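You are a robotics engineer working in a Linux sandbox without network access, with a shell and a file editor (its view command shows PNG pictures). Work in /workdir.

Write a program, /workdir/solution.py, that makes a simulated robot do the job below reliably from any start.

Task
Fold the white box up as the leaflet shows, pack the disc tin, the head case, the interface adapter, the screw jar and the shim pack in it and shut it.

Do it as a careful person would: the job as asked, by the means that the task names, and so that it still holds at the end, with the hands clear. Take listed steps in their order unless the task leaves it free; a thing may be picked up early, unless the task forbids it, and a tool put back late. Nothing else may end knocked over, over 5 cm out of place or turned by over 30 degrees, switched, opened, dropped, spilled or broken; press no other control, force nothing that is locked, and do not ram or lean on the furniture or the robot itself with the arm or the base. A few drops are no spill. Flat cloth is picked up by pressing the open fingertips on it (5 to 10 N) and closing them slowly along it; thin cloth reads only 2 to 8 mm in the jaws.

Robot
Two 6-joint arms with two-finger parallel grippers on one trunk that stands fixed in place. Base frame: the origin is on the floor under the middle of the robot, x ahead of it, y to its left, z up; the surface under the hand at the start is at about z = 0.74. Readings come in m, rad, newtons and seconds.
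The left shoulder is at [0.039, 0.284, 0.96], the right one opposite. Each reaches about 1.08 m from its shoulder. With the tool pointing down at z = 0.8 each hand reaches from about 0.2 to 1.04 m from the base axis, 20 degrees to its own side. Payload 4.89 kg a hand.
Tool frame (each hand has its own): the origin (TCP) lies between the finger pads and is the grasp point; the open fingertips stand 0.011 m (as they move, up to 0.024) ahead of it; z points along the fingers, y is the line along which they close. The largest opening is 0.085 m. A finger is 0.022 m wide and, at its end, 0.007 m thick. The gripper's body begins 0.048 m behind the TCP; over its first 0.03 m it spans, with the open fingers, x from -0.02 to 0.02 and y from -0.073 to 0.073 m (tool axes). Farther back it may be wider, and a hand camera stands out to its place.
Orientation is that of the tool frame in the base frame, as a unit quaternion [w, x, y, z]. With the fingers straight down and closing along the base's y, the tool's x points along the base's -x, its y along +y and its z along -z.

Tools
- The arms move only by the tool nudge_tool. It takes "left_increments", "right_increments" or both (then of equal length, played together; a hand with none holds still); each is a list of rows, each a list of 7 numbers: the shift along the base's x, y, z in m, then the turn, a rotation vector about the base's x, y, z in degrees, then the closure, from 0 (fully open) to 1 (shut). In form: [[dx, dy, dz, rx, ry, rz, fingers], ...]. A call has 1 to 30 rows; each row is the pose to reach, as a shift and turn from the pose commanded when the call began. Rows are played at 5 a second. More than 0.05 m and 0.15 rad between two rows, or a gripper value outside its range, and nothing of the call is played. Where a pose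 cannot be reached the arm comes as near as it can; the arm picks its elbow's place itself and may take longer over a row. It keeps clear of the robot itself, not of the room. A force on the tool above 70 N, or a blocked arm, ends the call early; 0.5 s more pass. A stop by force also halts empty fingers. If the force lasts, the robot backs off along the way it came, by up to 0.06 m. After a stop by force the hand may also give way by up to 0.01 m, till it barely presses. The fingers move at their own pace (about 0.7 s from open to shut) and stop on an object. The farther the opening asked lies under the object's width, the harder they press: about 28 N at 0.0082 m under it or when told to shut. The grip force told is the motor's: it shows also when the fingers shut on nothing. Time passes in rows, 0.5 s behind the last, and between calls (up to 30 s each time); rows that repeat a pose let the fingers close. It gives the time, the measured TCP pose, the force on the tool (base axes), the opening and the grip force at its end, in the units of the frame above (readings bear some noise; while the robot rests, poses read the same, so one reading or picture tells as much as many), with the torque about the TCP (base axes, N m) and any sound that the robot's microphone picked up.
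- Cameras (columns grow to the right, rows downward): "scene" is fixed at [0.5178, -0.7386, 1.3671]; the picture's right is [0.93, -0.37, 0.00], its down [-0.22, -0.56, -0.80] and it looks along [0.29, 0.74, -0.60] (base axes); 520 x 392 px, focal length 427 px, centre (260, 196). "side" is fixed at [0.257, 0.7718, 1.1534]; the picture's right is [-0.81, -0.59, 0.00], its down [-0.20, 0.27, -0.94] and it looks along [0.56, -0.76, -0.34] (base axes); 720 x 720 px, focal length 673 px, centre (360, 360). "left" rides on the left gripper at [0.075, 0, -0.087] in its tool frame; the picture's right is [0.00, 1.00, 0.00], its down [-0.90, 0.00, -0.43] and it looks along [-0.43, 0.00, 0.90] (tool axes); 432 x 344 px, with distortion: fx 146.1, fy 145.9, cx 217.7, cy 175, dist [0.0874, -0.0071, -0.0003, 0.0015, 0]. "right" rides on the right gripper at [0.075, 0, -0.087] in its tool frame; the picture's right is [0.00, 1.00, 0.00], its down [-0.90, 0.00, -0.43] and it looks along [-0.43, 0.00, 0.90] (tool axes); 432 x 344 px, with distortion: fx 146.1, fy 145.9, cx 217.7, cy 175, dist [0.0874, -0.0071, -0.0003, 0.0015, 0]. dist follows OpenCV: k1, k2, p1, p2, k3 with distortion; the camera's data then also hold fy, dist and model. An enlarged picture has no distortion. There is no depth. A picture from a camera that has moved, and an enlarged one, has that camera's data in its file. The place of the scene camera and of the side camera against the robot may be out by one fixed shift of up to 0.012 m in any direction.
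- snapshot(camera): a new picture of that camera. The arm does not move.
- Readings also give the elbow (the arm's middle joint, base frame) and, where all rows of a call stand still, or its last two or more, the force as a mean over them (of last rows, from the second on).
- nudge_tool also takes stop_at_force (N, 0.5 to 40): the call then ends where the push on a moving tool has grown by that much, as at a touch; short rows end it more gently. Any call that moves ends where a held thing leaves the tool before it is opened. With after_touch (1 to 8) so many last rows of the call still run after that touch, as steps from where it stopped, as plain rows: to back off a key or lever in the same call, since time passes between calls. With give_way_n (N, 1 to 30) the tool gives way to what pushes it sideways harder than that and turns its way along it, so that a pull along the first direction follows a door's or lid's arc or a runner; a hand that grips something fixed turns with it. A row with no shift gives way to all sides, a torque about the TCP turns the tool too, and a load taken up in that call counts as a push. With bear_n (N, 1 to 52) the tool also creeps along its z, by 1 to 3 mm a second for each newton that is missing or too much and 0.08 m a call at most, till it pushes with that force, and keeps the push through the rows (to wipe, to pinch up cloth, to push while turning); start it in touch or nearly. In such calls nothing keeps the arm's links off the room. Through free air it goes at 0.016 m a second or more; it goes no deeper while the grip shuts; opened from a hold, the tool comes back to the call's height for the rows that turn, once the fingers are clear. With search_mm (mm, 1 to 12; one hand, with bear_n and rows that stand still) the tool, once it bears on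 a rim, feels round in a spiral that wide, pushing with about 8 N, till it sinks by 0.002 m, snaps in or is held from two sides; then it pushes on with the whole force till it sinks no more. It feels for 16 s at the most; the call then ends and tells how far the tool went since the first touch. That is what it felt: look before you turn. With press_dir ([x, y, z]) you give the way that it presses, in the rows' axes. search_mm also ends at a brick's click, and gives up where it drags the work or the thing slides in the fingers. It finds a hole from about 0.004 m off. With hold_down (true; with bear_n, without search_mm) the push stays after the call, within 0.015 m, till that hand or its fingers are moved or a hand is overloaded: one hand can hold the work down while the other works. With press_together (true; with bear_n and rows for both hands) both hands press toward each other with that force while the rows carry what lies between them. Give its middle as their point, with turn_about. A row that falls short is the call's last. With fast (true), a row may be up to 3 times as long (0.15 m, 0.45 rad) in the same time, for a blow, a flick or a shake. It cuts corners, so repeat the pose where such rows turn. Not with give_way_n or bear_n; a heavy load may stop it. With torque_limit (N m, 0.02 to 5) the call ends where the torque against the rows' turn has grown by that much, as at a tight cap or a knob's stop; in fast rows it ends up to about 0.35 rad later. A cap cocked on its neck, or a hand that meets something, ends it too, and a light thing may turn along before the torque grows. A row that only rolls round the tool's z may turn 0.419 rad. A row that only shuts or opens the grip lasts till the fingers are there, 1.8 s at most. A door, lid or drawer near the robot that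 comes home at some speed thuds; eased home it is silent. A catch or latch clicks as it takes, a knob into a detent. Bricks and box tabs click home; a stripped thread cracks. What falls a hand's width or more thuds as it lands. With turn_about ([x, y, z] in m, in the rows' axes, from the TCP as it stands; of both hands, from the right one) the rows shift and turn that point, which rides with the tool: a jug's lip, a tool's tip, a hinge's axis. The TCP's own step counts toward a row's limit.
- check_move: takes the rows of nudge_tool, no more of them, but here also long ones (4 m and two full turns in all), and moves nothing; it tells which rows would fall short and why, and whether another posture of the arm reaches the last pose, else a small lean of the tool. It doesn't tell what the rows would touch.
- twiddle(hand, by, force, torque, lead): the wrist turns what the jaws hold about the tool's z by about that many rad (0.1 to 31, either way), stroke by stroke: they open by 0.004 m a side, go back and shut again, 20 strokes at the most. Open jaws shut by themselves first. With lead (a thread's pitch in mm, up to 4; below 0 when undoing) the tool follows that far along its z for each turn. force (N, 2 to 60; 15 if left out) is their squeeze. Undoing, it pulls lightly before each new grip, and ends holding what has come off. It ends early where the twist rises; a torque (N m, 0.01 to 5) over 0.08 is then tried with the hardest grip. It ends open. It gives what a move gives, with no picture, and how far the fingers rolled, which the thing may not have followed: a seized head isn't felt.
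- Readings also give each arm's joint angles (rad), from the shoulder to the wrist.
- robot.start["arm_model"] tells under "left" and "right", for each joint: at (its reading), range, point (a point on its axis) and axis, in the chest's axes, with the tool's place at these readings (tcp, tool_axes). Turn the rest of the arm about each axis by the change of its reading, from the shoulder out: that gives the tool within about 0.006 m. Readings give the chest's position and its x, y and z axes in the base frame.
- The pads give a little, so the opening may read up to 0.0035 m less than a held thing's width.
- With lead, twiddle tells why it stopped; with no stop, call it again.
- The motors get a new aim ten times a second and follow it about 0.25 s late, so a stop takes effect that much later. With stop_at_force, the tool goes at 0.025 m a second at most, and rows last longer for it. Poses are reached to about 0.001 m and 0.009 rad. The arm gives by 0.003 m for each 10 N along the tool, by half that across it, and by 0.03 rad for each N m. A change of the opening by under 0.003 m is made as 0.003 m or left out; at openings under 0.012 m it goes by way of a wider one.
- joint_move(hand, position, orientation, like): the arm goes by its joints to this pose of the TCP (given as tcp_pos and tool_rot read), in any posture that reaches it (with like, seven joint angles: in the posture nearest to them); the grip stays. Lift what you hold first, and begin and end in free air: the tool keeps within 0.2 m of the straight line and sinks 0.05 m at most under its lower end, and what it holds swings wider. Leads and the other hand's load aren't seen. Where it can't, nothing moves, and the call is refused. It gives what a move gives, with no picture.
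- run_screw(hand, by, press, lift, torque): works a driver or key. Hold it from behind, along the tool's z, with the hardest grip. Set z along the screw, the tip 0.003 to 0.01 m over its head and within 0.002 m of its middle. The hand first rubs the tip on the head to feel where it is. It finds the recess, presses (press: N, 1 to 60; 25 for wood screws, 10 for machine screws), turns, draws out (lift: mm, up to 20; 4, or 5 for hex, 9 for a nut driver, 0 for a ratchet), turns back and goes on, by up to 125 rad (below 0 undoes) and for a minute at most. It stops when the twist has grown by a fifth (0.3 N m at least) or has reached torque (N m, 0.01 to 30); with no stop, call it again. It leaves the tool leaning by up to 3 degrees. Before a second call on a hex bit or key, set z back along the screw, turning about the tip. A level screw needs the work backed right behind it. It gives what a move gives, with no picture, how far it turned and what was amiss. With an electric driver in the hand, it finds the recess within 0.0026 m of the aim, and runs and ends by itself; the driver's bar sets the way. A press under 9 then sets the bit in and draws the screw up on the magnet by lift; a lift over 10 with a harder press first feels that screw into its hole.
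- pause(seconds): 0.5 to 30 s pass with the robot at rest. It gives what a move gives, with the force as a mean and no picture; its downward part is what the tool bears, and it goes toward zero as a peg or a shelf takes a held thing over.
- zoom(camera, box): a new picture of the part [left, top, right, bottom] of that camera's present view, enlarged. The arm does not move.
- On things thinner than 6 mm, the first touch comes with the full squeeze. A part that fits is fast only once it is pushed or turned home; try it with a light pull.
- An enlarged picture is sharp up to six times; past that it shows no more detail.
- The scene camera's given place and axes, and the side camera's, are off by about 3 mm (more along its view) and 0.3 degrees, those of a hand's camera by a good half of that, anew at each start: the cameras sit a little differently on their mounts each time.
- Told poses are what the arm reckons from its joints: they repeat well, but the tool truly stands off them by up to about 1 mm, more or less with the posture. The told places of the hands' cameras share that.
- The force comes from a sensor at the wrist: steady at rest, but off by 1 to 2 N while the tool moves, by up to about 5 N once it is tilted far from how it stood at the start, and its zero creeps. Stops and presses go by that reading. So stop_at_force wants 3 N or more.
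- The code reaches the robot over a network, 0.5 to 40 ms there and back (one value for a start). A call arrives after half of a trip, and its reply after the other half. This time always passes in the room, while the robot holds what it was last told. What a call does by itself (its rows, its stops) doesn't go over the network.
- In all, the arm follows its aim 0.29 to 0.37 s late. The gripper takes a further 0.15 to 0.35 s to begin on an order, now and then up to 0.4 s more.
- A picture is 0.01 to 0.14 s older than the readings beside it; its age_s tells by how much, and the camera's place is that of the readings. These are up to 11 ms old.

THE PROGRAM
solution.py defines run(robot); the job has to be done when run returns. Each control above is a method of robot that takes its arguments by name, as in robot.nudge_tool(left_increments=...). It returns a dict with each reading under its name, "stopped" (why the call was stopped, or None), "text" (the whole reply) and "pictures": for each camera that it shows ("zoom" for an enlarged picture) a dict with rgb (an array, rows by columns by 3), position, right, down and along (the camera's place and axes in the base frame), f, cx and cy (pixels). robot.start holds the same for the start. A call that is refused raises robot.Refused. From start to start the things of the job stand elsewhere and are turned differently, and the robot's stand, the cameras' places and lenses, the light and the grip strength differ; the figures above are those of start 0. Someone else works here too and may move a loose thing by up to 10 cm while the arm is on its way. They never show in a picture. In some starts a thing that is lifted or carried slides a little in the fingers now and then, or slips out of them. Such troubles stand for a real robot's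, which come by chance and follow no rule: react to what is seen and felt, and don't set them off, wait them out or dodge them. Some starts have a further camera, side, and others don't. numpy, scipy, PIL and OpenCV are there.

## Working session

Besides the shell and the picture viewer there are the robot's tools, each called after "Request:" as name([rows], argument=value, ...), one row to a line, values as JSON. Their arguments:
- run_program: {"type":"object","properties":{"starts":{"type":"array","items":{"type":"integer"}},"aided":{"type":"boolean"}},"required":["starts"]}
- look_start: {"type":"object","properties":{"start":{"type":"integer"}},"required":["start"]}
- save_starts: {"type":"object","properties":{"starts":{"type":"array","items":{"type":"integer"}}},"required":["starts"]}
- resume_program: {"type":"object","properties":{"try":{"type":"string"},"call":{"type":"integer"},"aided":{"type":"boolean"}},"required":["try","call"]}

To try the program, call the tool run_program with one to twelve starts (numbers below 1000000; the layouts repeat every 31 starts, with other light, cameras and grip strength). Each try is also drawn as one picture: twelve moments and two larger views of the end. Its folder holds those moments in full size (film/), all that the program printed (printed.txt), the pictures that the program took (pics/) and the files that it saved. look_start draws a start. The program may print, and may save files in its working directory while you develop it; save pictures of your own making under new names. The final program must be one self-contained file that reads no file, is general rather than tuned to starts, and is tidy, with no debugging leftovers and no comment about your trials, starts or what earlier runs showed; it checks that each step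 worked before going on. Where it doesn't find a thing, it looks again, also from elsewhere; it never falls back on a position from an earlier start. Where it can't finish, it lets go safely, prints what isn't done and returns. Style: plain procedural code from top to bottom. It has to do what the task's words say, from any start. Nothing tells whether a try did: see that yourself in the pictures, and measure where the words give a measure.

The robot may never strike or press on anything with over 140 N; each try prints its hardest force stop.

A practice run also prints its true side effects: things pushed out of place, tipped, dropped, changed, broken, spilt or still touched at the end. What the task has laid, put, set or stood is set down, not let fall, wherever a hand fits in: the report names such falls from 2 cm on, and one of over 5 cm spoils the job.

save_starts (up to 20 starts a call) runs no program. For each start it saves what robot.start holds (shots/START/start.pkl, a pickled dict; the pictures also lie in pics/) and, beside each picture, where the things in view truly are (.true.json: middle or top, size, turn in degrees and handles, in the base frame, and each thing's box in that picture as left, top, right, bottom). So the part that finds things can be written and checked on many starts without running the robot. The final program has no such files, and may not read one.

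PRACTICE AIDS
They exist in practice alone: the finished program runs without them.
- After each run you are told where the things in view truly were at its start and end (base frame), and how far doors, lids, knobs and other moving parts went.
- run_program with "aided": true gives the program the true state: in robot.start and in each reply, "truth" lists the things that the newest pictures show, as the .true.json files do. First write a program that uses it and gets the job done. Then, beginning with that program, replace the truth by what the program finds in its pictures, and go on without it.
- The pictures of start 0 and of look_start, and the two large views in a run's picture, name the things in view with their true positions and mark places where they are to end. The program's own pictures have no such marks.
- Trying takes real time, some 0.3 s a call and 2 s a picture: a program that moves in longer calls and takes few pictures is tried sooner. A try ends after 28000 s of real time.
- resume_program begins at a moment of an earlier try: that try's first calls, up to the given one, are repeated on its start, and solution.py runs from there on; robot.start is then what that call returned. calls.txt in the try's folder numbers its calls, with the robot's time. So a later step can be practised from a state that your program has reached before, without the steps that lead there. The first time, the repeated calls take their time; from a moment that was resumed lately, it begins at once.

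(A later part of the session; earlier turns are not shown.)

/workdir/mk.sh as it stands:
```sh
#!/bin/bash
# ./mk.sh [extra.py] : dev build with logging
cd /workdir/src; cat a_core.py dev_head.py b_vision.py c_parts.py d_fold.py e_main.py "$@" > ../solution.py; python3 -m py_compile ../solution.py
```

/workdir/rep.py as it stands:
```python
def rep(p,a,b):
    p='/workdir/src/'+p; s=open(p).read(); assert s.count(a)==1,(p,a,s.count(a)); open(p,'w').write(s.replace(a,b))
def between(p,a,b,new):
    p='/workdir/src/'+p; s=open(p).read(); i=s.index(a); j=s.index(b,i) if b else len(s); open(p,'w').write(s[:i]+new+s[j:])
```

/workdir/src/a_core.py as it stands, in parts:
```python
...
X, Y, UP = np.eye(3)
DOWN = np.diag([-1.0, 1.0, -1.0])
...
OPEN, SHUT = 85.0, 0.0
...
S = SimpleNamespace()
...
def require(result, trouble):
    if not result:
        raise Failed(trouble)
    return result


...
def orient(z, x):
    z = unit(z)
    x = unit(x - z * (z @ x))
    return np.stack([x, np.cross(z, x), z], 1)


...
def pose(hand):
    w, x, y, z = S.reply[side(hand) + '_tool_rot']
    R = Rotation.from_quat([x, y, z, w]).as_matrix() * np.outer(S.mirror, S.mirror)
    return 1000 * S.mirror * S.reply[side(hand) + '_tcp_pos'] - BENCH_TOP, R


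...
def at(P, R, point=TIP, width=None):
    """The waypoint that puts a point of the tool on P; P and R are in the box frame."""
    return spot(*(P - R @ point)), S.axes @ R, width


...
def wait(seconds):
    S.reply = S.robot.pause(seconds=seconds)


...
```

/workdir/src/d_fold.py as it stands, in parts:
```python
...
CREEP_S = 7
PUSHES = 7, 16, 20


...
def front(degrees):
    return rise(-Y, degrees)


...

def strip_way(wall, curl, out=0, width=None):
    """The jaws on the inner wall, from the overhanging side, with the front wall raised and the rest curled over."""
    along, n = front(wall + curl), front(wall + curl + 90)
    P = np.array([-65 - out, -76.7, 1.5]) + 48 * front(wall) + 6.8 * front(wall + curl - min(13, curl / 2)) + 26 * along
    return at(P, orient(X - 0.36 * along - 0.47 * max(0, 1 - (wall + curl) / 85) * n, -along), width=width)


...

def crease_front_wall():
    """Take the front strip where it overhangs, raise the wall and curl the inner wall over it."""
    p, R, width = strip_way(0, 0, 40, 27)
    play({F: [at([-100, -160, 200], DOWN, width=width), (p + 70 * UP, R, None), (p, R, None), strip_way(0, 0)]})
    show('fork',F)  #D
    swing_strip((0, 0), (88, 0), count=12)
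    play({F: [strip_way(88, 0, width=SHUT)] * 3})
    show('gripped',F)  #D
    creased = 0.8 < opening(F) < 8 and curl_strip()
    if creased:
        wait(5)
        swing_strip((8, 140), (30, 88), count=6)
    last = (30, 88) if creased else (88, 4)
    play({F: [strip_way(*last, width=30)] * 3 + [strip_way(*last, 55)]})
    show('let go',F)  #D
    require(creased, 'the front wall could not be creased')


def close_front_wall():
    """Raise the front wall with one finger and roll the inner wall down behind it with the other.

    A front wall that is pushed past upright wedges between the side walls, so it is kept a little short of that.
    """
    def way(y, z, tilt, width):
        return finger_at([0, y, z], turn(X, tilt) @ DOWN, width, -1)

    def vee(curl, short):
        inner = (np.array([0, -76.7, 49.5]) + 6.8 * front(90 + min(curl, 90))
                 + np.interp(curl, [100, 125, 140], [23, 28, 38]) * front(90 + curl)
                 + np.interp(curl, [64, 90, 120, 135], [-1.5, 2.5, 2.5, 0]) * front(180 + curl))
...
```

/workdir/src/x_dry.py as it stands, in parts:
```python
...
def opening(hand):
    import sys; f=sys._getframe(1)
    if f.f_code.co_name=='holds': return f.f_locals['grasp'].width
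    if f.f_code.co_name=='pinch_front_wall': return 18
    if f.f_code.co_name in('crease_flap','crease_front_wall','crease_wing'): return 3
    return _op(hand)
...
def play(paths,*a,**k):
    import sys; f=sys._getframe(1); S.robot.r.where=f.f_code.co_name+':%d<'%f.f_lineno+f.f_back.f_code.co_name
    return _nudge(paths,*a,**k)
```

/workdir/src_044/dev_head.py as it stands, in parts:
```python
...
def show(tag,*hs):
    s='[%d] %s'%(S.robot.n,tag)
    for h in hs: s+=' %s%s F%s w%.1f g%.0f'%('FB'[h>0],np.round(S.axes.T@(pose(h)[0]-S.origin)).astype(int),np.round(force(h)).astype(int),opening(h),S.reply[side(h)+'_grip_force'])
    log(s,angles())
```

```bash
cd /workdir; cat src/c_parts.py src/e_main.py
```

```text
# ---------------------------------------------------------------- what is where

def survey_views(spread):
    views = []
    for tilt, x in ((5, 700), (24, 980)):
        R = turn(Y, -tilt) @ DOWN
        play({hand: flight(hand, np.array([670, spread * hand, 475]) - R @ LENS, R, OPEN, 260) for hand in (F, B)})
        for hand in (F, B):
            views += look(hand, [np.array([x, y * hand, 0]) for y in (130, 430)], 190)
    return views


def note_parts(views, things):
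    """Note where some parts lie on the bench. Returns whether all of them were seen."""
    for thing in things:
        S.parts[thing.name] = find_on_bench(thing, views)
        log('   found',thing.name,S.parts[thing.name],T.get(thing.name,{}).get('centre'),T.get(thing.name,{}).get('yaw'))  #D
    return all(S.parts[thing.name] is not None for thing in things)


def survey_bench():
    """Find the flat blank and all parts; mirror the work frame if the blank's front faces the left hand."""
    views = []
    for spread in (210, 340, 170, 420):
        views += survey_views(spread)
        if not map_bench(views):
            views = []
        elif abs((S.box[2] + 180) % 360 - 180) > 90:
            S.mirror, views = S.mirror * [1, -1, 1], []
            S.mount = {name: np.zeros(6) for name in S.mount}
        elif note_parts(views, PARTS):
            log('survey',S.box,np.round(true_box()) if T else '',S.edge)  #D
            return
    raise Failed('the blank and the five parts were not all found')


def search_part(thing):
    """Look over the whole bench for a part that is no longer where it was seen. Returns whether it was found."""
    found = any(note_parts(survey_views(spread), [thing]) for spread in (210, 340, 420))
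    park(F, B)
    return found


def in_box(thing):
    where = S.parts[thing.name]
    return S.folded and where is not None and (abs((where[:2] - S.box[:2]) @ S.axes[:2, :2]) < [86, 76]).all()


def room(p, R, width, taking=None):
    """The gap that the gripper keeps at a pose from the leaflet, the folded box and the parts that it is not taking."""
    half, tip = width / 2, tip_length(width)
    outline = [(x, y, z) for x in (-11, 11) for y, z in ((half, tip), (half + 13, tip - 6), (half + 29, tip - 49))]
    outline += [(-20, 73, -66), (20, 73, -66), (100, 20, -86), (100, 20, -126), (-58, 20, -83), (-58, 20, -126)]
    P = p + np.vstack([outline, np.multiply(outline, [1, -1, 1])]) @ R.T
    gaps = [S.from_leaflet[map_index(P - 0.4 * P[:, 2:] * X)].min() - CELL]
    for thing in PARTS:
        where, low = S.parts[thing.name], P[P[:, 2] < 26]
        if thing is not taking and where is not None and len(low):
            local = abs((low[:, :2] - where[:2]) @ turn(UP, where[2])[:2, :2])
            gaps.append(((local - np.divide(thing.size[:2], 2)).max(1) if thing.grips
                         else np.hypot(*local.T) - thing.size[0] / 2).min())
    if S.folded:
        Q = (P - S.origin) @ S.axes
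        if in_box(taking):
            gaps.append(np.maximum(([85, 70] - abs(Q[:, :2])).min(1), Q[:, 2] - 46).min())
        else:
            gaps.append((abs(Q - [0, 14, 0]) - [88, 92, 52]).max(1).min())
        gaps.append((abs(Q - [0, 75, 118]) - [122, 37, 66]).max(1).min())
    return min(gaps)


# ---------------------------------------------------------------- picking and placing

LOW = 38


def grasp_pose(thing, grasp, x, y, floor, azimuth=None, tilt=None):
    """The pose that holds a part which stands at x, y on a floor, with the fingertips just above that floor."""
    R = lean(grasp.azimuth if azimuth is None else azimuth, grasp.tilt if tilt is None else tilt)
    level, slope = 0.7 * thing.size[2], np.radians(grasp.tilt)
    ahead = tip_length(grasp.width) - (level - 5.5 - 11 * np.sin(slope)) / np.cos(slope)
    return np.array([x, y, floor + level]) - ahead * R[:, 2], R


def plan_grasp(thing, to_pack):
    """The best way to take a part, or None. To pack it, the tilt and the side of the grip are given."""
    x, y, yaw = S.parts[thing.name]
    inside, options = in_box(thing), []
    hand = B if y > (S.box[1] + 20 if S.folded else 0) and not inside else F
    home = np.degrees(np.arctan2(SHOULDER[hand][1] - y, SHOULDER[hand][0] - x)) % 360
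    if not thing.grips:
        ways = [(home + off, thing.size[0], 0, 0) for off in range(-80, 81, 20)]
    else:
        ways = [(yaw + grip + 90 + flip + skew, thing.size[grip // 90], abs(skew), grip not in thing.grips)
                for grip in (thing.grips if to_pack else (0, 90)) for flip in (0, 180)
                for skew in ((0,) if to_pack else (0, -12, 12, -24, 24))]
    for azimuth, width, skew, awkward in ways:
        off = abs((azimuth - home + 180) % 360 - 180)
        for tilt in ((thing.tilt,) if to_pack else (0, 10, 25, 33, 40)):
            grasp = SimpleNamespace(hand=hand, azimuth=azimuth % 360, tilt=tilt, width=width, floor=3 * inside,
                                    wide=min(OPEN, width + (9 if inside else 16) + 0.6 * skew + 5 * awkward))
            p, R = grasp_pose(thing, grasp, x, y, grasp.floor)
            gap = min(room(p - back * R[:, 2], R, grasp.wide, thing) for back in (0, 40, 80, 120))
            if off < 100 and gap > (0 if inside else 2) and reachable(hand, p, R):
                options.append((0.1 * off + abs(tilt - 10) + 3 * skew + 25 * awkward - 2 * min(gap, 12), len(options), grasp))
    return min(options)[2] if options else None


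def holds(grasp):
    return -5 < opening(grasp.hand) - grasp.width < 7


def take(thing, grasp):
    """Close the jaws on a part and lift it a little. Returns whether it came up; if not, the hand backs off."""
    hand = grasp.hand
    p, R = grasp_pose(thing, grasp, *S.parts[thing.name][:2], grasp.floor)
    play({hand: [(p - 32 * R[:, 2], R, None)]}, step=25)
    if not play({hand: [(p, R, None)]}, step=5, stop_at_force=7):
        play({hand: [jaws(SHUT)] * 2})
        show('gripped '+thing.name,hand)  #D
        if holds(grasp) and not play({hand: [(p + LOW * UP, R, None)]}, step=12, carrying=True) and holds(grasp):
            return True
    show('missed '+thing.name,hand)  #D
    play({hand: [jaws(grasp.wide)] * 2 + [(p - 70 * R[:, 2], R, None)]}, step=25)
    return False


def pick(thing, to_pack):
    """Look at a part on the bench from close by and take it. Returns the grasp, or None if there is no way."""
    for _ in range(8):
        if S.parts[thing.name] is None and not search_part(thing):
            raise Failed(f'the {thing.name} was not found')
        grasp = plan_grasp(thing, to_pack)
        if grasp is None:
            return None
        hand, expected = grasp.hand, S.parts[thing.name]
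        p, R = grasp_pose(thing, grasp, *expected[:2], 0)
        park(-hand)
        play({hand: flight(hand, p - 120 * R[:, 2], R, grasp.wide)})
        if note_parts(look(hand, [np.r_[expected[:2], 10]], 80), [thing]):
            change = S.parts[thing.name] - expected
            turned = (change[2] + 90) % 180 - 90 if thing.grips else 0
            grasp.azimuth += turned
            if np.hypot(*change[:2]) < 8 and abs(turned) < 8 and take(thing, grasp):
                return grasp
    raise Failed(f'the {thing.name} could not be picked up')


def carry(thing, grasp, route, azimuth):
    """Take a held part low along a route of (x, y, height, tilt), turning it on the first leg.

    Returns whether it got there.
    """
    x, y, _ = S.parts[thing.name]
    start = np.array([min(x, 890), y, LOW + grasp.floor, grasp.tilt])
    points = [(start, grasp.azimuth), ((start + route[0]) / 2, (grasp.azimuth + azimuth) / 2)] + [(P, azimuth) for P in route]
    path = [(*grasp_pose(thing, grasp, *P[:3], angle, P[3]), None) for P, angle in points]
    return not play({grasp.hand: path}, step=25, carrying=True)


def set_down(thing, grasp):
    """Lower the part till it stands, let go and lift the hand. Returns whether it was held to the end."""
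    hand, p = grasp.hand, pose(grasp.hand)[0]
    p[2] = grasp_pose(thing, grasp, 0, 0, 0)[0][2]
    for height, step, touch in ((12, 8, 7), (-2, 2.5, 4)):
        if holds(grasp):
            play({hand: [(p + height * UP, None, None)]}, step, carrying=True, stop_at_force=touch)
    show('lowered %.1f'%(pose(hand)[0][2] - p[2]),hand)  #D
    held = holds(grasp)
    play({hand: [jaws(grasp.width + 9)] * 2 + [(p + 75 * UP, None, None)]}, step=20)
    return held


def parking_spot(hand):
    """A free spot on the hand's side of the bench, away from the folding."""
    lacks = [50 - clearance(~S.bench, CELL), 58 - S.from_work, -hand * MAP[..., 1]]
    lacks += [92 - np.linalg.norm(MAP[..., :2] - where[:2], axis=2) for where in S.parts.values() if where is not None]
    cost = np.linalg.norm(MAP - [760, 340 * hand, 0], axis=2) + 30 * np.maximum(lacks, 0).sum(0)
    return MAP[np.unravel_index(cost.argmin(), cost.shape)]


def set_aside(thing):
    """Move a part to a spot where it is out of the way and easy to reach."""
    grasp = pick(thing, to_pack=False)
    if grasp is None:
        raise Failed(f'the {thing.name} cannot be reached')
    x, y, _ = parking_spot(grasp.hand)
    arrived = carry(thing, grasp, [(x, y, LOW, grasp.tilt)], 180)
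    placed = set_down(thing, grasp) and arrived
    S.parts[thing.name] = np.array([x, y, S.parts[thing.name][2] + 180 - grasp.azimuth]) if placed else None


# ---------------------------------------------------------------- bringing the blank to the bench's edge

def work_place():
    """Where the box is folded: its near side hangs over the bench's edge, so that a finger gets under it."""
    return np.array([S.edge[1] + 58, 0, -np.degrees(np.arctan(S.edge[0]))])


def carry_path():
    offset = work_place() - S.box
    count = int(max(np.hypot(*offset[:2]) / 12, abs(offset[2]) / 3)) + 2
    return np.linspace(S.box, work_place(), count)[1:]


def map_work_area():
    """Mark what the blank and the hands will sweep over, and how far each cell is from the leaflet."""
    swept = footprint(np.array([(500, -195), (1200, -135), (1200, 255), (830, 255), (790, 330), (500, 330)]))
    for box in [S.box, *carry_path()]:
        ends = np.array([(-60, -205), (60, -205), (60, 332), (-60, 332)]) @ turn(UP, box[2])[:2, :2].T
        swept |= footprint(blank_outline(box)) | footprint(box[:2] + ends)
    S.from_work = clearance(swept, CELL)
    bulky = (clearance(S.bench, CELL) > 42) & (MAP[..., 0] > 850)
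    S.from_leaflet = clearance((clearance(bulky, CELL) < 62) & ~S.bench, CELL)


def parts_in_the_way():
    return [thing for thing in PARTS if S.from_work[map_index(S.parts[thing.name])] < 38]


def clamp_pose(hand, width, tilt, gap, z):
    """Open fingertips at the blank's end, `gap` beyond it."""
    end = 307.5 if hand == B else -180.3 if width > 60 else -177
    return at([0, end + hand * gap, z], lean(-90 * hand, tilt), (6, 0, tip_length(width) + 1), width)


def choose_clamp(hand):
    """The widest, most upright clamp that stays in reach, on the bench and clear of the leaflet."""
    options = []
    for width, tilt in ((OPEN, 0), (OPEN, 12), (40, 0), (40, 12), (40, 24)):
        goal = clamp_pose(hand, width, tilt, 10, 0)
        on_bench = goal[0][0] - abs(goal[1][0, 1]) * width / 2 > np.polyval(S.edge, goal[0][1]) + 8
        options.append((reachable(hand, *goal[:2]), min(room(*goal), 3), on_bench, -len(options), width, tilt))
    return max(options)[-2:]


def carry_blank():
    """Hold the blank lightly between the fingertips of both hands, end to end, and slide it to the work place."""
    clamp = {hand: choose_clamp(hand) for hand in (F, B)}
    log('clamp',clamp)  #D
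    play({hand: flight(hand, *clamp_pose(hand, *clamp[hand], 10, 110), height=120) for hand in (F, B)})
    expected = S.box
    views = look(F, [spot(0, -110, 0)], 140) + look(B, [spot(0, 230, 0)], 140)
    if not fit_box(views, FRONT_EDGES + SIDE_EDGES + LID_EDGES) or abs(S.box - expected).max() > 6:
        log('blank moved',expected,S.box)  #D
        return
    play({hand: [clamp_pose(hand, *clamp[hand], 10, 7)] for hand in (F, B)}, step=25)
    level = {}
    for hand in (F, B):
        goal = clamp_pose(hand, *clamp[hand], 10, -2)
        play({hand: [goal]}, step=1, stop_at_force=3)
        level[hand] = np.clip(pose(hand)[0][2] - goal[0][2] - 1.3, -1, 1.5)
    gap = 5
    play({hand: [clamp_pose(hand, *clamp[hand], gap, level[hand])] for hand in (F, B)}, step=3)
    idle = force(B)[1] - force(F)[1]
    show('down %.1f %.1f'%(level[F],level[B]),F,B)  #D
    while force(B)[1] - force(F)[1] - idle < 7 and gap > -6:
        gap -= 1
        play({hand: [clamp_pose(hand, *clamp[hand], gap, level[hand])] for hand in (F, B)})
    show('clamped %d'%gap,F,B)  #D
    if gap > -6:
        paths = {F: [], B: []}
        for box in carry_path():
            set_box(*box)
            for hand in paths:
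                paths[hand].append(clamp_pose(hand, *clamp[hand], gap, level[hand]))
        play(paths)
        show('carried',F,B)  #D
    play({hand: [clamp_pose(hand, *clamp[hand], 10, z) for z in (2, 90)] for hand in (F, B)}, step=30)


def prepare():
    """Clear the work area and bring the blank there."""
    for _ in range(8):
        survey_bench()
        map_work_area()
        in_the_way = parts_in_the_way()
        if not in_the_way and (abs(work_place() - S.box) < [4.5, 20, 2]).all():
            return
        for thing in in_the_way:
            set_aside(thing)
        if not in_the_way:
            carry_blank()
    raise Failed('the blank could not be brought to the edge of the bench')


# ---------------------------------------------------------------- packing

def put_in_box(thing, grasp):
    """Bring a held part low over the bench and the box's wall to its place. Returns whether it was set down there."""
    (x, y), tilt = thing.place, grasp.tilt
    inward = [(x, min(y, 0), 67, tilt), (x, y, 56, tilt)]
    if grasp.floor:
        route = [(x, y, LOW + grasp.floor, tilt)]
    elif grasp.hand == F:
        x0 = np.clip((pose(F)[0] - S.origin) @ S.axes[:, 0], 60, 180)
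        route = [(x0, -190, LOW, tilt), (x + 40, -130, 67, tilt)] + inward
    else:
        route = [(197, 260, LOW, tilt), (197, 40, LOW, 10), (160, 0, 70, 12), (90, 0, 70, min(tilt, 20))] + inward
    arrived = carry(thing, grasp, [(*spot(*P[:3]), P[3]) for P in route], S.box[2] + 270)
    placed = set_down(thing, grasp) and arrived
    play({grasp.hand: [shifted(grasp.hand, 50 * UP - max(0, y + 40) * Y)]})
    return placed


def pick_in_box(thing):
    """Take up a part that fell into the box. Returns the grasp, or None if the jaws cannot get at it."""
    grasp = plan_grasp(thing, to_pack=True)
    if grasp is None:
        return None
    p, R = grasp_pose(thing, grasp, *S.parts[thing.name][:2], grasp.floor)
    play({F: flight(F, p - 120 * R[:, 2], R, grasp.wide)})
    return grasp if take(thing, grasp) else None


def pack(thing):
    """Put a part in the box and see that it lies there."""
    for _ in range(6):
        inside = in_box(thing)
        grasp = pick_in_box(thing) if inside else pick(thing, to_pack=True)
        if grasp is None and not inside:
            set_aside(thing)
            continue
        finished = grasp is None or put_in_box(thing, grasp)
        S.parts[thing.name] = find_in_box(thing, look_into_box())
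        log('   in box',thing.name,S.parts[thing.name],T.get(thing.name,{}).get('centre'),T.get(thing.name,{}).get('yaw'))  #D
        if S.parts[thing.name] is None and not search_part(thing):
            print(f'The {thing.name} shows neither in the box nor on the bench.')
            return
        if finished and in_box(thing):
            return
    require(in_box(thing), f'the {thing.name} could not be packed')


# ---------------------------------------------------------------- leaflet step 8: shutting

def tuck_wings():
    """Pinch both wings in by their edges and lower the lid till they are caught inside the side walls.

    Returns whether they were felt.
    """
    def way(hand, lid, x, inward, lift=0):
        R = turn(Y, hand * np.interp(lid, [100, 130], [9, 15])) @ turn(X, 25 if hand == F else -10) @ DOWN
        P = on_lid(LID_REST[0] + 0.72 * (lid - 100), lid, 90, inward + hand * np.interp(lid, [100, 130], [3, 0]), hand * x)
        return at(P + lift * UP, R, upper_tip(R), SHUT)

    def both(*steps, step=45):
        play({hand: [way(hand, *point) for point in steps] for hand in (F, B)}, step)

    play({F: flight(F, *at([-150, -60, 200], lean(-135, 20), width=SHUT)), B: flight(B, *at([150, 70, 220], DOWN, width=SHUT), height=250)})
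    both((100, 130, 23, 60), (100, 130, 23), (100, 116, 23))
    idle = force(B)[0] - force(F)[0]
    both((100, 110, 24), (100, 104, 27), (100, 98, 30), (100, 92, 32), (100, 86, 32), (100, 81.5, 32), step=6)
    show('wings pinched',F,B)  #D
    pinched = force(B)[0] - force(F)[0] - idle > 2.5
    log('   wing force',force(B)[0] - force(F)[0] - idle)  #D
    both(*[(lid, 81.5, np.interp(lid, [100, 150], [32, 28])) for lid in (106, 112, 118, 124, 130)], step=12)
    show('wings seated',F,B)  #D
    both((130, 95, 30), (130, 105, 30, 70), step=12)
    show('wings left',F,B)  #D
    return pinched


def press_lid():
    """Push the lid shut from behind, low down, with F's open jaws as a stop outside the front wall."""
    stop, tips = lean(-90, 32), (-11, 0, tip_length(68))

    def way(wall, lid, along=38):
        return pushing(on_lid(wall, lid, along, -1.5), lean(90, np.interp(lid, [124, 180], [40, 22])), back(lid + 90))

    def on_top(lid):
        return at(on_lid(90, lid, 125, -3), lean(90, 22))

    p, R, _ = way(65, 124)
    play({F: [at([-100, -110, 130], stop, width=68), at([0, -100, 90], stop, tips), at([0, -96, 25], stop, tips)],
          B: [at([100, 130, 170], DOWN, width=SHUT), (p + [0, 40, 40], R, None), (p + [0, 15, 10], R, None)]})
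    play({F: [at([0, -78.5, 25], stop, tips)]}, step=8)
    for angles in ((65, 124), (68, 126), (71, 128), (75, 132), (80, 137), (84, 143), (87, 149), (90, 156)):
        play({B: [way(*angles)]}, step=5)
        show('push',B)  #D
    play({B: [shifted(B, 25 * UP), on_top(146)], F: [shifted(F, 50 * UP - 30 * Y), shifted(F, 80 * UP - 60 * Y, SHUT)]})
    if tuck_flap(lambda lid: on_top(lid - 1)):
        play({B: [on_top(lid) for lid in range(168, 181, 3)]}, step=8, stop_at_force=20)
        show('pressed',B)  #D
        play({B: [jaws(None)] * 6}, bear_n=8, press_dir=[0, 0, -1])
        show('borne',B)  #D
    play({B: [shifted(B, 100 * UP)]})


def is_shut():
    """Whether the lid lies level within the box's rim, with the cut edges of both side walls in sight beside it."""
    park(F)
    views = relocate(B, 0, SHUT_RIM, 50)
    return views and all(shows_brown(views, (86.5 * sx, -62, 49.5), (86.5 * sx, -30, 49.5), 1) for sx in (-1, 1))


def slide_onto_bench():
    """Push the shut box from its overhanging side till all of it stands on the bench."""
    R = lean(180, 30)
    tips = (-11, 0, tip_length(OPEN))
    play({B: flight(B, *at([-110, 0, 25], R, tips, OPEN))})
    play({B: [at([-32, 0, 20], R, tips)]}, step=6, stop_at_force=12)
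    show('slid',B)  #D
    set_box(*spot(56, 0, 0)[:2], S.box[2])
    play({B: [shifted(B, -20 * X), shifted(B, 120 * UP - 40 * X)]})


def shut_box():
    S.tag='shut'  #D
    for attempt in range(3):
        if attempt:
            park(B)
            relocate(F, -25, OPEN_RIM, 50)
        if tuck_wings() or attempt:
            press_lid()
            if is_shut():
                break
    else:
        raise Failed('the lid did not shut')
    S.hide=()  #D
    slide_onto_bench()
    require(is_shut(), 'the lid did not stay shut')


# ---------------------------------------------------------------- the job

def withdraw():
    """Open the jaws and take both hands away."""
    play({hand: [jaws(max(opening(hand) + 12, 20))] * 2 + [shifted(hand, 60 * UP)] for hand in (F, B)}, step=20)
    park(F, B)


def run(robot):
    S.robot, S.reply, S.mirror, S.clicks, S.folded = robot, robot.start, np.ones(3), 0, False
    S.width = {name: OPEN for name in ('left', 'right')}
    S.mount = {name: np.zeros(6) for name in S.width}
    S.bench_colour = {name: np.zeros(2) for name in S.width}
    S.parts = {}
    set_box(0, 0, 0)
    todo = ['fold the box'] + [f'pack the {thing.name}' for thing in PARTS] + ['shut the box']
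    S.robot=Spy(robot); S.tag='survey'  #D
    try:
        fold_box()
        todo.pop(0)
        S.tag='pack'  #D
        for thing in PARTS:
            pack(thing)
            todo.pop(0)
        shut_box()
    except (Failed, robot.Refused) as trouble:
        print(f'Stopped: {trouble}. Not done: {", ".join(todo)}.')
        log('FAILED',trouble)  #D
    finally: dump()  #D
    withdraw()
    show('end')  #D
```

```bash
cd /workdir; cat > /tmp/e.py <<'EOF'
from rep import *
rep('d_fold.py',"PUSHES = 7, 16, 20\n","")
between('d_fold.py','def strip_way(','def close_front_wall(','''def crease_front_wall():
    """Take the front strip from the side, where it overhangs; raise the wall and curl the inner wall over it."""
    def way(wall, curl, out=0, width=None):
        along, n = front(wall + curl), front(wall + curl + 90)
        P = np.array([-65 - out, -76.7, 1.5]) + 48 * front(wall) + 6.8 * front(wall + curl - min(13, curl / 2)) + 26 * along
        return at(P, orient(X - 0.36 * along - 0.47 * max(0, 1 - (wall + curl) / 85) * n, -along), width=width)

    def through(corners, count=4):
        return [way(*angles) for a, b in zip(corners, corners[1:]) for angles in np.linspace(a, b, count + 1)[1:]]

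    p, R, width = way(0, 0, 40, 27)
    play({F: [at([-100, -160, 200], DOWN, width=width), (p + 70 * UP, R, None), (p, R, None), way(0, 0)]})
    show('fork',F)  #D
    play({F: through([(0, 0), (88, 0)], 12)}, step=12)
    play({F: [way(88, 0, width=SHUT)] * 3})
    show('gripped',F)  #D
    gripped = 0.8 < opening(F) < 8
    if gripped:
        play({F: through([(88, 0), (94, 35)], 5) + through([(94, 35), (70, 52), (45, 78), (20, 112), (8, 140)])}, step=12)
        wait(5)
        show('creased %.1f'%((pose(F)[0] - way(8, 140)[0]) @ S.axes[:, 1]),F)  #D
        play({F: through([(8, 140), (30, 88)], 6)}, step=12)
    last = (30, 88) if gripped else (88, 0)
    play({F: [way(*last, width=30)] * 3 + [way(*last, 55)]})
    show('let go',F)  #D
    require(gripped, 'the front wall could not be gripped')


''')
EOF
python3 /tmp/e.py; cat rep.py; cat src/x_dry.py; cat dry.py; ./mk.sh x_dry.py; EDGE=630 python3 dry.py 13 16 26 29 2>&1 | cut -c1-400 | tail -40
```

```text
def rep(p,a,b):
    p='/workdir/src/'+p; s=open(p).read(); assert s.count(a)==1,(p,a,s.count(a)); open(p,'w').write(s.replace(a,b))
def between(p,a,b,new):
    p='/workdir/src/'+p; s=open(p).read(); i=s.index(a); j=s.index(b,i) if b else len(s); open(p,'w').write(s[:i]+new+s[j:])

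# ---- dry-run stubs
W={}
def _w():
    if not W:
        for t in S.robot.start['truth']:
            if t['name'] in [p.name for p in PARTS]+['white box']: W[t['name']]=np.array([1000*t['centre'][0],1000*t['centre'][1],t['yaw']])
        if abs(W['white box'][2])>90:
            S.mirror=np.array([1,-1,1.])
            for k,v in W.items(): W[k]=np.array([v[0],-v[1],(180-v[2]+180)%360-180])
    return W
def look(hand,spots,radius): wait(0.5); return [None]*len(spots)
def map_bench(views):
    _w(); S.edge=np.array([0,float(__import__('os').environ.get('EDGE',580.5))]); set_box(*W['white box'])
    S.bench=(MAP[...,0]>S.edge[1])&(MAP[...,0]<1160)&(abs(MAP[...,1])<600)&~((MAP[...,0]>1010)&(abs(MAP[...,1]-40)<110))
    return True
def fit_box(*a,**k): S.fit=[np.zeros(3)]; return True
def find_on_bench(thing,views): return _w()[thing.name].copy()
def find_in_box(thing,views): return np.r_[spot(*thing.place,0)[:2],90 if thing.tilt==25 else 0]
def shows_brown(*a): return True
_c=[0]
def force(hand):
    import sys
    if sys._getframe(1).f_code.co_namein('close_front_wall',): return np.zeros(3)
    _c[0]+=1; return np.array([0,hand*(_c[0]%14)*3,25.])
_op=opening
def opening(hand):
    import sys; f=sys._getframe(1)
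    if f.f_code.co_name=='holds': return f.f_locals['grasp'].width
    if f.f_code.co_name=='pinch_front_wall': return 18
    if f.f_code.co_name in('crease_flap','crease_front_wall','crease_wing'): return 3
    return _op(hand)
_cb=carry_blank
def carry_blank(): _cb(); W['white box']=S.box.copy()
_sa=set_aside
def set_aside(thing): print('  aside',thing.name,S.parts[thing.name]); _sa(thing); W[thing.name]=S.parts[thing.name].copy()
_lt=lock_tabs
def lock_tabs():
    S.clicks=1; _lt()
_nudge=play
def play(paths,*a,**k):
    import sys; f=sys._getframe(1); S.robot.r.where=f.f_code.co_name+':%d<'%f.f_lineno+f.f_back.f_code.co_name
    return _nudge(paths,*a,**k)
"""dry run of solution.py: no physics; reports reach, joint range, clearances. usage: dry.py [x y yaw] """
import sys, pickle, json, numpy as np, os, importlib.util, glob
from scipy.spatial.transform import Rotation as Rot
from scipy.spatial import cKDTree
def qR(q): return Rot.from_quat([q[1],q[2],q[3],q[0]]).as_matrix()
def Rq(R): q=Rot.from_matrix(R).as_quat(); return [q[3],q[0],q[1],q[2]]
RANGE=np.array([[-2.967,2.967],[-1.658,1.954],[0.035,2.862],[-1.152,4.765],[-2.967,2.967],[-3.054,3.054]])
def arm(h,p,R):
    s=1 if h=='left' else -1; B=np.array([0.06,0.42*s,0.96])
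    W=np.asarray(p,float)-0.242*R[:,2]-B
    d=np.hypot(W[0],W[1]); phi=np.arctan2(W[1],W[0])+s*np.arcsin(min(1,0.134/d))
    u=np.array([np.cos(phi),np.sin(phi),0]); n=np.array([-u[1],u[0],0])
    a5=np.cross(R[:,2],n); sn=np.linalg.norm(a5); a5/=sn
    P=W-0.1*a5; r,z=P@u,P[2]; D=np.hypot(r,z)
    el=np.arccos(np.clip((D*D-0.425**2-0.392**2)/(2*0.425*0.392),-1,1))
    q2=np.arctan2(r,z)-np.arctan2(0.392*np.sin(el),0.425+0.392*np.cos(el))
    q4=q2+el+np.arctan2(a5[2],a5@u)
    q5=np.arccos(np.clip(-s*R[:,2]@n,-1,1))
    q6=s*np.arctan2(np.cross(-a5,R[:,0])@(-R[:,2]),-a5@R[:,0])
    E=B+0.425*(np.sin(q2)*u+np.cos(q2)*np.array([0,0,1])); W1=B+r*u+np.array([0,0,z])
    caps=[(E,W1,0.045),(W1+0.03*s*n,B+P,0.042),(B+P-0.05*a5,B+W,0.042),(B+W-0.05*R[:,2],p-0.13*R[:,2],0.042)]
    return np.array([-s*phi,q2,el,q4,q5,q6]),D/0.817,caps
def boxpts(x0,x1,y0,y1,z0,z1,st=6):
    g=[np.linspace(a,b,max(2,int(np.ceil((b-a)/st))+1)) for a,b in((x0,x1),(y0,y1),(z0,z1))]
    P=np.stack(np.meshgrid(*g,indexing='ij'),-1).reshape(-1,3)
    m=np.zeros(len(P),bool)
    for k,(a,b) in enumerate(((x0,x1),(y0,y1),(z0,z1))): m|=np.isclose(P[:,k],a)|np.isclose(P[:,k],b)
    return P[m]
_g={}
def gripper(op):
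    """surface points in tool frame, mm; op opening mm"""
    op=round(op/2)*2
    if op in _g: return _g[op]
    o=op/2; tip=24-13*(op/85)**2; P=[]
    for s in(1,-1):
        Q=[boxpts(-11,11,o,o+6.5,tip-6,tip,3),boxpts(-11,11,o,o+13,tip-44,tip-6,4)]
        for t in np.linspace(0,1,8):
            z=tip-49-t*(41-(24-tip)); yo=(o+29)*(1-t)+(65+8*op/85)*t; yi=(o+6)*(1-t)+10*t; w=15 if t<.3 else 20
            Q.append(boxpts(-w,w,yi,yo,z-5,z,7))
        Q=np.concatenate(Q); Q[:,1]*=s; P.append(Q)
    P+=[boxpts(-20,20,-55,55,-91,-66,8),boxpts(-37,37,-40,40,-140,-101,10),boxpts(-58,-35,-20,20,-126,-83,8),boxpts(68,100,-20,20,-126,-86,8)]
    _g[op]=np.concatenate(P); return _g[op]
def segd(P,a,b):
    t=np.clip((P-a)@(b-a)/((b-a)@(b-a)),0,1); return np.linalg.norm(P-a-t[:,None]*(b-a),axis=1)
class Mock:
    class Refused(Exception): pass
    def __init__(s,start,edge=0.579):
        s.start=start; s.edge=edge; s.n=0; s.t=0; s.verbose=True; s.bad=0
        s.P={h:(np.array(start[h+'_tcp_pos']),qR(start[h+'_tool_rot'])) for h in('left','right')}
        s.op={h:start[h+'_opening']*1000 for h in s.P}; s.q6={h:arm(h,*s.P[h])[0][5] for h in s.P}
    def reply(s):
        r=dict(stopped=None,text='',time_s=s.t,truth=s.start.get('truth',[]),pictures={})
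        for h,(p,R) in s.P.items():
            q=arm(h,p,R)[0]; q[5]=s.q6[h]
            r.update({h+'_tcp_pos':list(p),h+'_tool_rot':Rq(R),h+'_ft_force':[0,0,0],h+'_moment':[0,0,0],h+'_opening':s.op[h]/1000,h+'_grip_force':0,h+'_joint angles':[q[0],q[1],0,*q[2:]]})
        return r
    def check(s,worst):
        pts={};caps={}
        for h,(p,R) in s.P.items():
            q,st,caps[h]=arm(h,p,R); q[5]+=2*np.pi*round((s.q6[h]-q[5])/(2*np.pi)); s.q6[h]=q[5]
            if q[3]<-1.5: q[3]+=2*np.pi
            pts[h]=p+gripper(s.op[h])@R.T/1000
            def w(k,v): worst[k]=min(worst.get(k,9e9),v)
            w(h[0]+' reach',(1-st)*817); w(h[0]+' q5',np.degrees(min(q[4],np.pi-q[4]))-15)
            m=np.minimum(q-RANGE[:,0],RANGE[:,1]-q); m[2]=9; w(h[0]+' joint%d'%(np.argmin(m)+1),np.degrees(m.min()))
            W=p-0.242*R[:,2]; w(h[0]+' body',1000*(np.hypot(W[0]-0.06,W[1]-(0.42 if h=='left' else -0.42))-0.29))
            Q=pts[h]; dx=np.maximum(s.edge-Q[:,0],0); dz=Q[:,2]-0.74
            w(h[0]+' table',1000*np.where(dx>0,np.hypot(dx,np.maximum(dz,0)),dz).min()+8)
            for a,b,r in caps[h]:
                for c in(a,b): w(h[0]+' armtable',1000*(np.hypot(max(s.edge-c[0],0),max(c[2]-0.74,0))-r))
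        w('hands',1000*cKDTree(pts['left']).query(pts['right'][::3])[0].min())
        for h,k in(('left','right'),('right','left')):
            for a,b,r in caps[h]:
                w('arm-hand',1000*(segd(pts[k][::5],a,b).min()-r))
                for c,d,r2 in caps[k]: w('arms',1000*(segd(np.linspace(c,d,8),a,b).min()-r-r2)-20); worst.setdefault('_',99)
    def nudge_tool(s,left_increments=None,right_increments=None,**kw):
        s.n+=1; inc={'left':left_increments,'right':right_increments}; P0=dict(s.P); worst={}
        N=len(left_increments or right_increments); assert N<=30
        for i in range(N):
            for h,rows in inc.items():
                if rows:
                    r=rows[i]; p,R=P0[h][0]+r[:3],Rot.from_rotvec(np.radians(r[3:6])).as_matrix()@P0[h][1]
                    assert np.linalg.norm(p-s.P[h][0])<=0.0501 and Rot.from_matrix(R@s.P[h][1].T).magnitude()<=(0.419 if np.linalg.norm(p-s.P[h][0])<1e-6 and R[:,2]@s.P[h][1][:,2]>0.99999 else 0.15),(s.n,i)
                    s.P[h]=(p,R); s.op[h]=85*(1-r[6])
            s.check(worst)
        s.t+=N*0.2+0.5
        bad={k:round(v) for k,v in worst.items() if v<(5 if ' table' in k else 10) and not(k=='hands' and 'lock_tabs' in getattr(s,'where',''))}
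        if bad: s.bad+=1; print('call',s.n,getattr(s,'where',''),'rows',N,bad)
        return s.reply()
    def snapshot(s,camera):
        s.n+=1; r=s.reply(); r['pictures']={camera:s.start['pictures'].get(camera,s.start['pictures']['scene'])}; return r
    def zoom(s,camera,box):
        s.n+=1; r=s.reply(); r['pictures']={'zoom':s.start['pictures'][camera]}; return r
    def pause(s,seconds): s.n+=1; s.t+=seconds; return s.reply()
def load():
    os.makedirs('/tmp/dry',exist_ok=True); os.chdir('/tmp/dry')
    sp=importlib.util.spec_from_file_location('sol','/workdir/solution.py'); m=importlib.util.module_from_spec(sp); sp.loader.exec_module(m); return m
if __name__=='__main__':
    L=pickle.load(open('/workdir/layouts.pkl','rb')); m=load()
    for n in sys.argv[1:]:
        st=pickle.load(open(f'/workdir/shots/{n}/start.pkl','rb')); st['truth']=list(L[int(n)].values()); getattr(m,'W',{}).clear()
        r=Mock(st); print('layout',n); m.run(r); print('calls',r.n,'time %.0f'%r.t)
layout 13
  aside screw jar [ 740. -213. -174.]
Traceback (most recent call last):
  File "/workdir/dry.py", line 102, in <module>
    r=Mock(st); print('layout',n); m.run(r); print('calls',r.n,'time %.0f'%r.t)
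                                   ~~~~~^^^
  File "/workdir/solution.py", line 1532, in run
    fold_box()
    ~~~~~~~~^^
  File "/workdir/solution.py", line 1349, in fold_box
    fold_sides()
    ~~~~~~~~~~^^
  File "/workdir/solution.py", line 1041, in fold_sides
    prepare()
    ~~~~~~~^^
  File "/workdir/solution.py", line 902, in prepare
    set_aside(thing)
    ~~~~~~~~~^^^^^^^
  File "/workdir/solution.py", line 1580, in set_aside
    def set_aside(thing): print('  aside',thing.name,S.parts[thing.name]); _sa(thing); W[thing.name]=S.parts[thing.name].copy()
                                                                           ~~~^^^^^^^
  File "/workdir/solution.py", line 805, in set_aside
    grasp = pick(thing, to_pack=False)
  File "/workdir/solution.py", line 765, in pick
    if np.hypot(*change[:2]) < 8 and abs(turned) < 8 and take(thing, grasp):
                                                         ~~~~^^^^^^^^^^^^^^
  File "/workdir/solution.py", line 741, in take
    show('gripped '+thing.name,hand)  #D
    ~~~~^^^^^^^^^^^^^^^^^^^^^^^^^^^^
  File "/workdir/solution.py", line 268, in show
    for h in hs: s+=' %s%s F%s w%.1f g%.0f'%('FB'[h>0],np.round(S.axes.T@(pose(h)[0]-S.origin)).astype(int),np.round(force(h)).astype(int),opening(h),S.reply[side(h)+'_grip_force'])
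                                                                                                                     ~~~~~^^^
  File "/workdir/solution.py", line 1568, in force
    if sys._getframe(1).f_code.co_namein('close_front_wall',): return np.zeros(3)
       ^^^^^^^^^^^^^^^^^^^^^^^^^^^^^^^^^
AttributeError: 'code' object has no attribute 'co_namein'. Did you mean: 'co_name'?
```

```bash
cd /workdir; sed -i "s/co_namein('close_front_wall',)/co_name=='close_front_wall'/" src/x_dry.py; sed -i "s/def __init__(s,start,edge=0.579):/def __init__(s,start,edge=float(os.environ.get('EDGE',580))\/1000-0.001):/" dry.py; ./mk.sh x_dry.py; EDGE=630 python3 dry.py 13 16 26 29 2>&1 | cut -c1-200 | tail -70
```

```text
call 74 crease_side:1011<fold_far_side rows 9 {'l reach': 9}
call 75 view_from_above:917<relocate rows 12 {'l reach': 9}
call 88 fold_ear:1071<fold_ears rows 21 {'hands': 10}
call 280 carry:779<put_in_box rows 30 {'l reach': 9}
call 296 carry:779<put_in_box rows 30 {'l reach': 8}
call 310 park:235<shut_box rows 14 {'l reach': 8}
call 345 withdraw:1518<run rows 5 {'l reach': 9}
call 346 park:235<withdraw rows 14 {'l reach': 9}
calls 346 time 694
layout 16
  aside shim pack [ 731. -227.  157.]
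call 53 fold_far_side:1017<fold_sides rows 16 {'l reach': 9}
call 54 fold_far_side:1019<fold_sides rows 2 {'l reach': 9}
call 55 fold_far_side:1020<fold_sides rows 5 {'l reach': 9}
call 56 fold_far_side:1022<fold_sides rows 5 {'l reach': 9}
call 57 fold_far_side:1023<fold_sides rows 5 {'l reach': 9}
call 58 hold:962<fold_far_side rows 5 {'l reach': 9}
call 59 hold:963<fold_far_side rows 4 {'l reach': 9}
call 60 hold:964<fold_far_side rows 4 {'l reach': 9}
call 63 crease_side:1011<fold_far_side rows 9 {'l reach': 9}
call 64 view_from_above:917<relocate rows 12 {'l reach': 9}
call 77 fold_ear:1071<fold_ears rows 21 {'hands': 10}
call 284 carry:779<put_in_box rows 30 {'l reach': 9}
call 300 carry:779<put_in_box rows 30 {'l reach': 9}
call 301 carry:779<put_in_box rows 10 {'l reach': 8}
call 314 park:235<shut_box rows 14 {'l reach': 8}
call 349 withdraw:1518<run rows 5 {'l reach': 9}
call 350 park:235<withdraw rows 14 {'l reach': 9}
calls 350 time 695
layout 26
  aside screw jar [1024. -166.  -92.]
  aside disc tin [ 958.  242. -180.]
  aside head case [ 734.  215. -101.]
call 80 fold_far_side:1017<fold_sides rows 16 {'l reach': 9}
call 81 fold_far_side:1019<fold_sides rows 2 {'l reach': 9}
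call 82 fold_far_side:1020<fold_sides rows 5 {'l reach': 9}
call 83 fold_far_side:1022<fold_sides rows 5 {'l reach': 9}
call 84 fold_far_side:1023<fold_sides rows 5 {'l reach': 9}
call 85 hold:962<fold_far_side rows 5 {'l reach': 9}
call 86 hold:963<fold_far_side rows 4 {'l reach': 9}
call 87 hold:964<fold_far_side rows 4 {'l reach': 9}
call 90 crease_side:1011<fold_far_side rows 9 {'l reach': 9}
call 91 view_from_above:917<relocate rows 12 {'l reach': 9}
call 104 fold_ear:1071<fold_ears rows 21 {'hands': 10}
call 305 carry:779<put_in_box rows 30 {'l reach': 9}
call 321 carry:779<put_in_box rows 30 {'l reach': 8}
call 335 park:235<shut_box rows 14 {'l reach': 8}
call 370 withdraw:1518<run rows 5 {'l reach': 9}
call 371 park:235<withdraw rows 14 {'l reach': 9}
calls 371 time 727
layout 29
  aside shim pack [ 698. -226.  -84.]
  aside disc tin [709. 296. -55.]
call 64 fold_far_side:1017<fold_sides rows 16 {'l reach': 9}
call 65 fold_far_side:1019<fold_sides rows 2 {'l reach': 9}
call 66 fold_far_side:1020<fold_sides rows 5 {'l reach': 9}
call 67 fold_far_side:1022<fold_sides rows 5 {'l reach': 9}
call 68 fold_far_side:1023<fold_sides rows 5 {'l reach': 9}
call 69 hold:962<fold_far_side rows 5 {'l reach': 9}
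call 70 hold:963<fold_far_side rows 4 {'l reach': 9}
call 71 hold:964<fold_far_side rows 4 {'l reach': 9}
call 74 crease_side:1011<fold_far_side rows 9 {'l reach': 9}
call 75 view_from_above:917<relocate rows 12 {'l reach': 9}
call 88 fold_ear:1071<fold_ears rows 21 {'hands': 10}
call 279 carry:779<put_in_box rows 30 {'l reach': 9}
call 295 carry:779<put_in_box rows 30 {'l reach': 8}
call 308 park:235<shut_box rows 14 {'l reach': 8}
call 343 withdraw:1518<run rows 5 {'l reach': 9}
call 344 park:235<withdraw rows 14 {'l reach': 9}
calls 344 time 696
```

```bash
cd /workdir; ./mk.sh; cat dig.py
```

```text
"""dig.py RUN : one digest per start of a dev run"""
import sys,glob,re
for d in sorted(glob.glob('/workdir/runs/%s_*'%sys.argv[1])):
    L=open(d+'/log.txt').read().split('\n'); out=[]
    def g(tag): return [l for l in L if re.match(r'\[\d+\] '+tag,l)]
    def fz(l): return [list(map(int,m.split())) for m in re.findall(r' F\[([-\d ]+)\] w',l)]
    def ang(l,k): m=re.search(r'[ ,]'+k+r' (-?\d+\??)',l); return m.group(1) if m else '-'
    out.append('surveys %d'%sum(l.startswith('survey') for l in L))
    out.append('clamp '+','.join(l.split()[2] for l in g('clamped')))
    out.append('crease '+','.join(ang(l,'WaTo')+'/'+ang(l,'InWa') for l in g('let go')))
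    out.append('nest '+','.join(ang(l,'FrWa') for l in g('nested')))
    out.append('closeFz '+','.join(str(fz(l)[0][2]) for l in g('close')))
    out.append('pinch '+','.join(re.search(r'w([\d.]+) g(\d+)',l).group(0) for l in g('pinch')))
    out.append('squeeze %d'%len(g('squeeze')))
    out.append('top '+','.join(ang(l,'WaTo') for l in g('wall top')))
    out.append('flapabove '+','.join(ang(l,'Li') for l in g('flap above')))
    out.append('flapdownFz '+','.join(str(fz(l)[-1][2]) for l in g('flap down')))
    out.append('wingF '+','.join('%.1f'%float(l.split()[-1]) for l in L if 'wing force' in l))
    out.append('seat '+','.join(ang(l,'LeLiWi')+'/'+ang(l,'RiLiWi')+'/'+ang(l,'Li') for l in g('wings left')))
    out.append('pushmax %d'%max([max(map(abs,fz(l)[0])) for l in g('push')]+[0]))
    out.append('low '+','.join(l.split()[2] for l in g('lowered')))
    e=[]
    for l in g('(relocated|calibrated)'):
        v=re.findall(r'\[([-\d. ]+)\]',l); a=list(map(float,v[1].split())); b=list(map(float,v[-1].split()))
        if len(v)>2: e.append([x-y for x,y in zip(a,b)])
    if e: out.append('err x%.1f..%.1f y%.1f..%.1f'%(min(x[0] for x in e),max(x[0] for x in e),min(x[1] for x in e),max(x[1] for x in e)))
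    b=[float(re.findall(r'\[([-\d.e, ]+)\]',l)[-1].split(',')[1]) for l in L if 'brown?' in l]; out.append('brown '+','.join('%.2f'%x for x in b if x<0.03))
    out.append('short %d'%sum('out of reach' in l for l in L)); out.append('edge '+[l for l in L if l.startswith('survey')][-1].split()[-1])
    print(d.split('/')[-1],' | '.join(out))
    for l in L:
        if 'out of reach' in l: continue
        if re.search(r'missed|FAILED|None|moved|heard|blocked|other arm',l) and 'click' not in l or ('  # ' in l and 'as much as was asked' not in l and 'held thing left' not in l and 'click' not in l): print('     ',l[:170])
```

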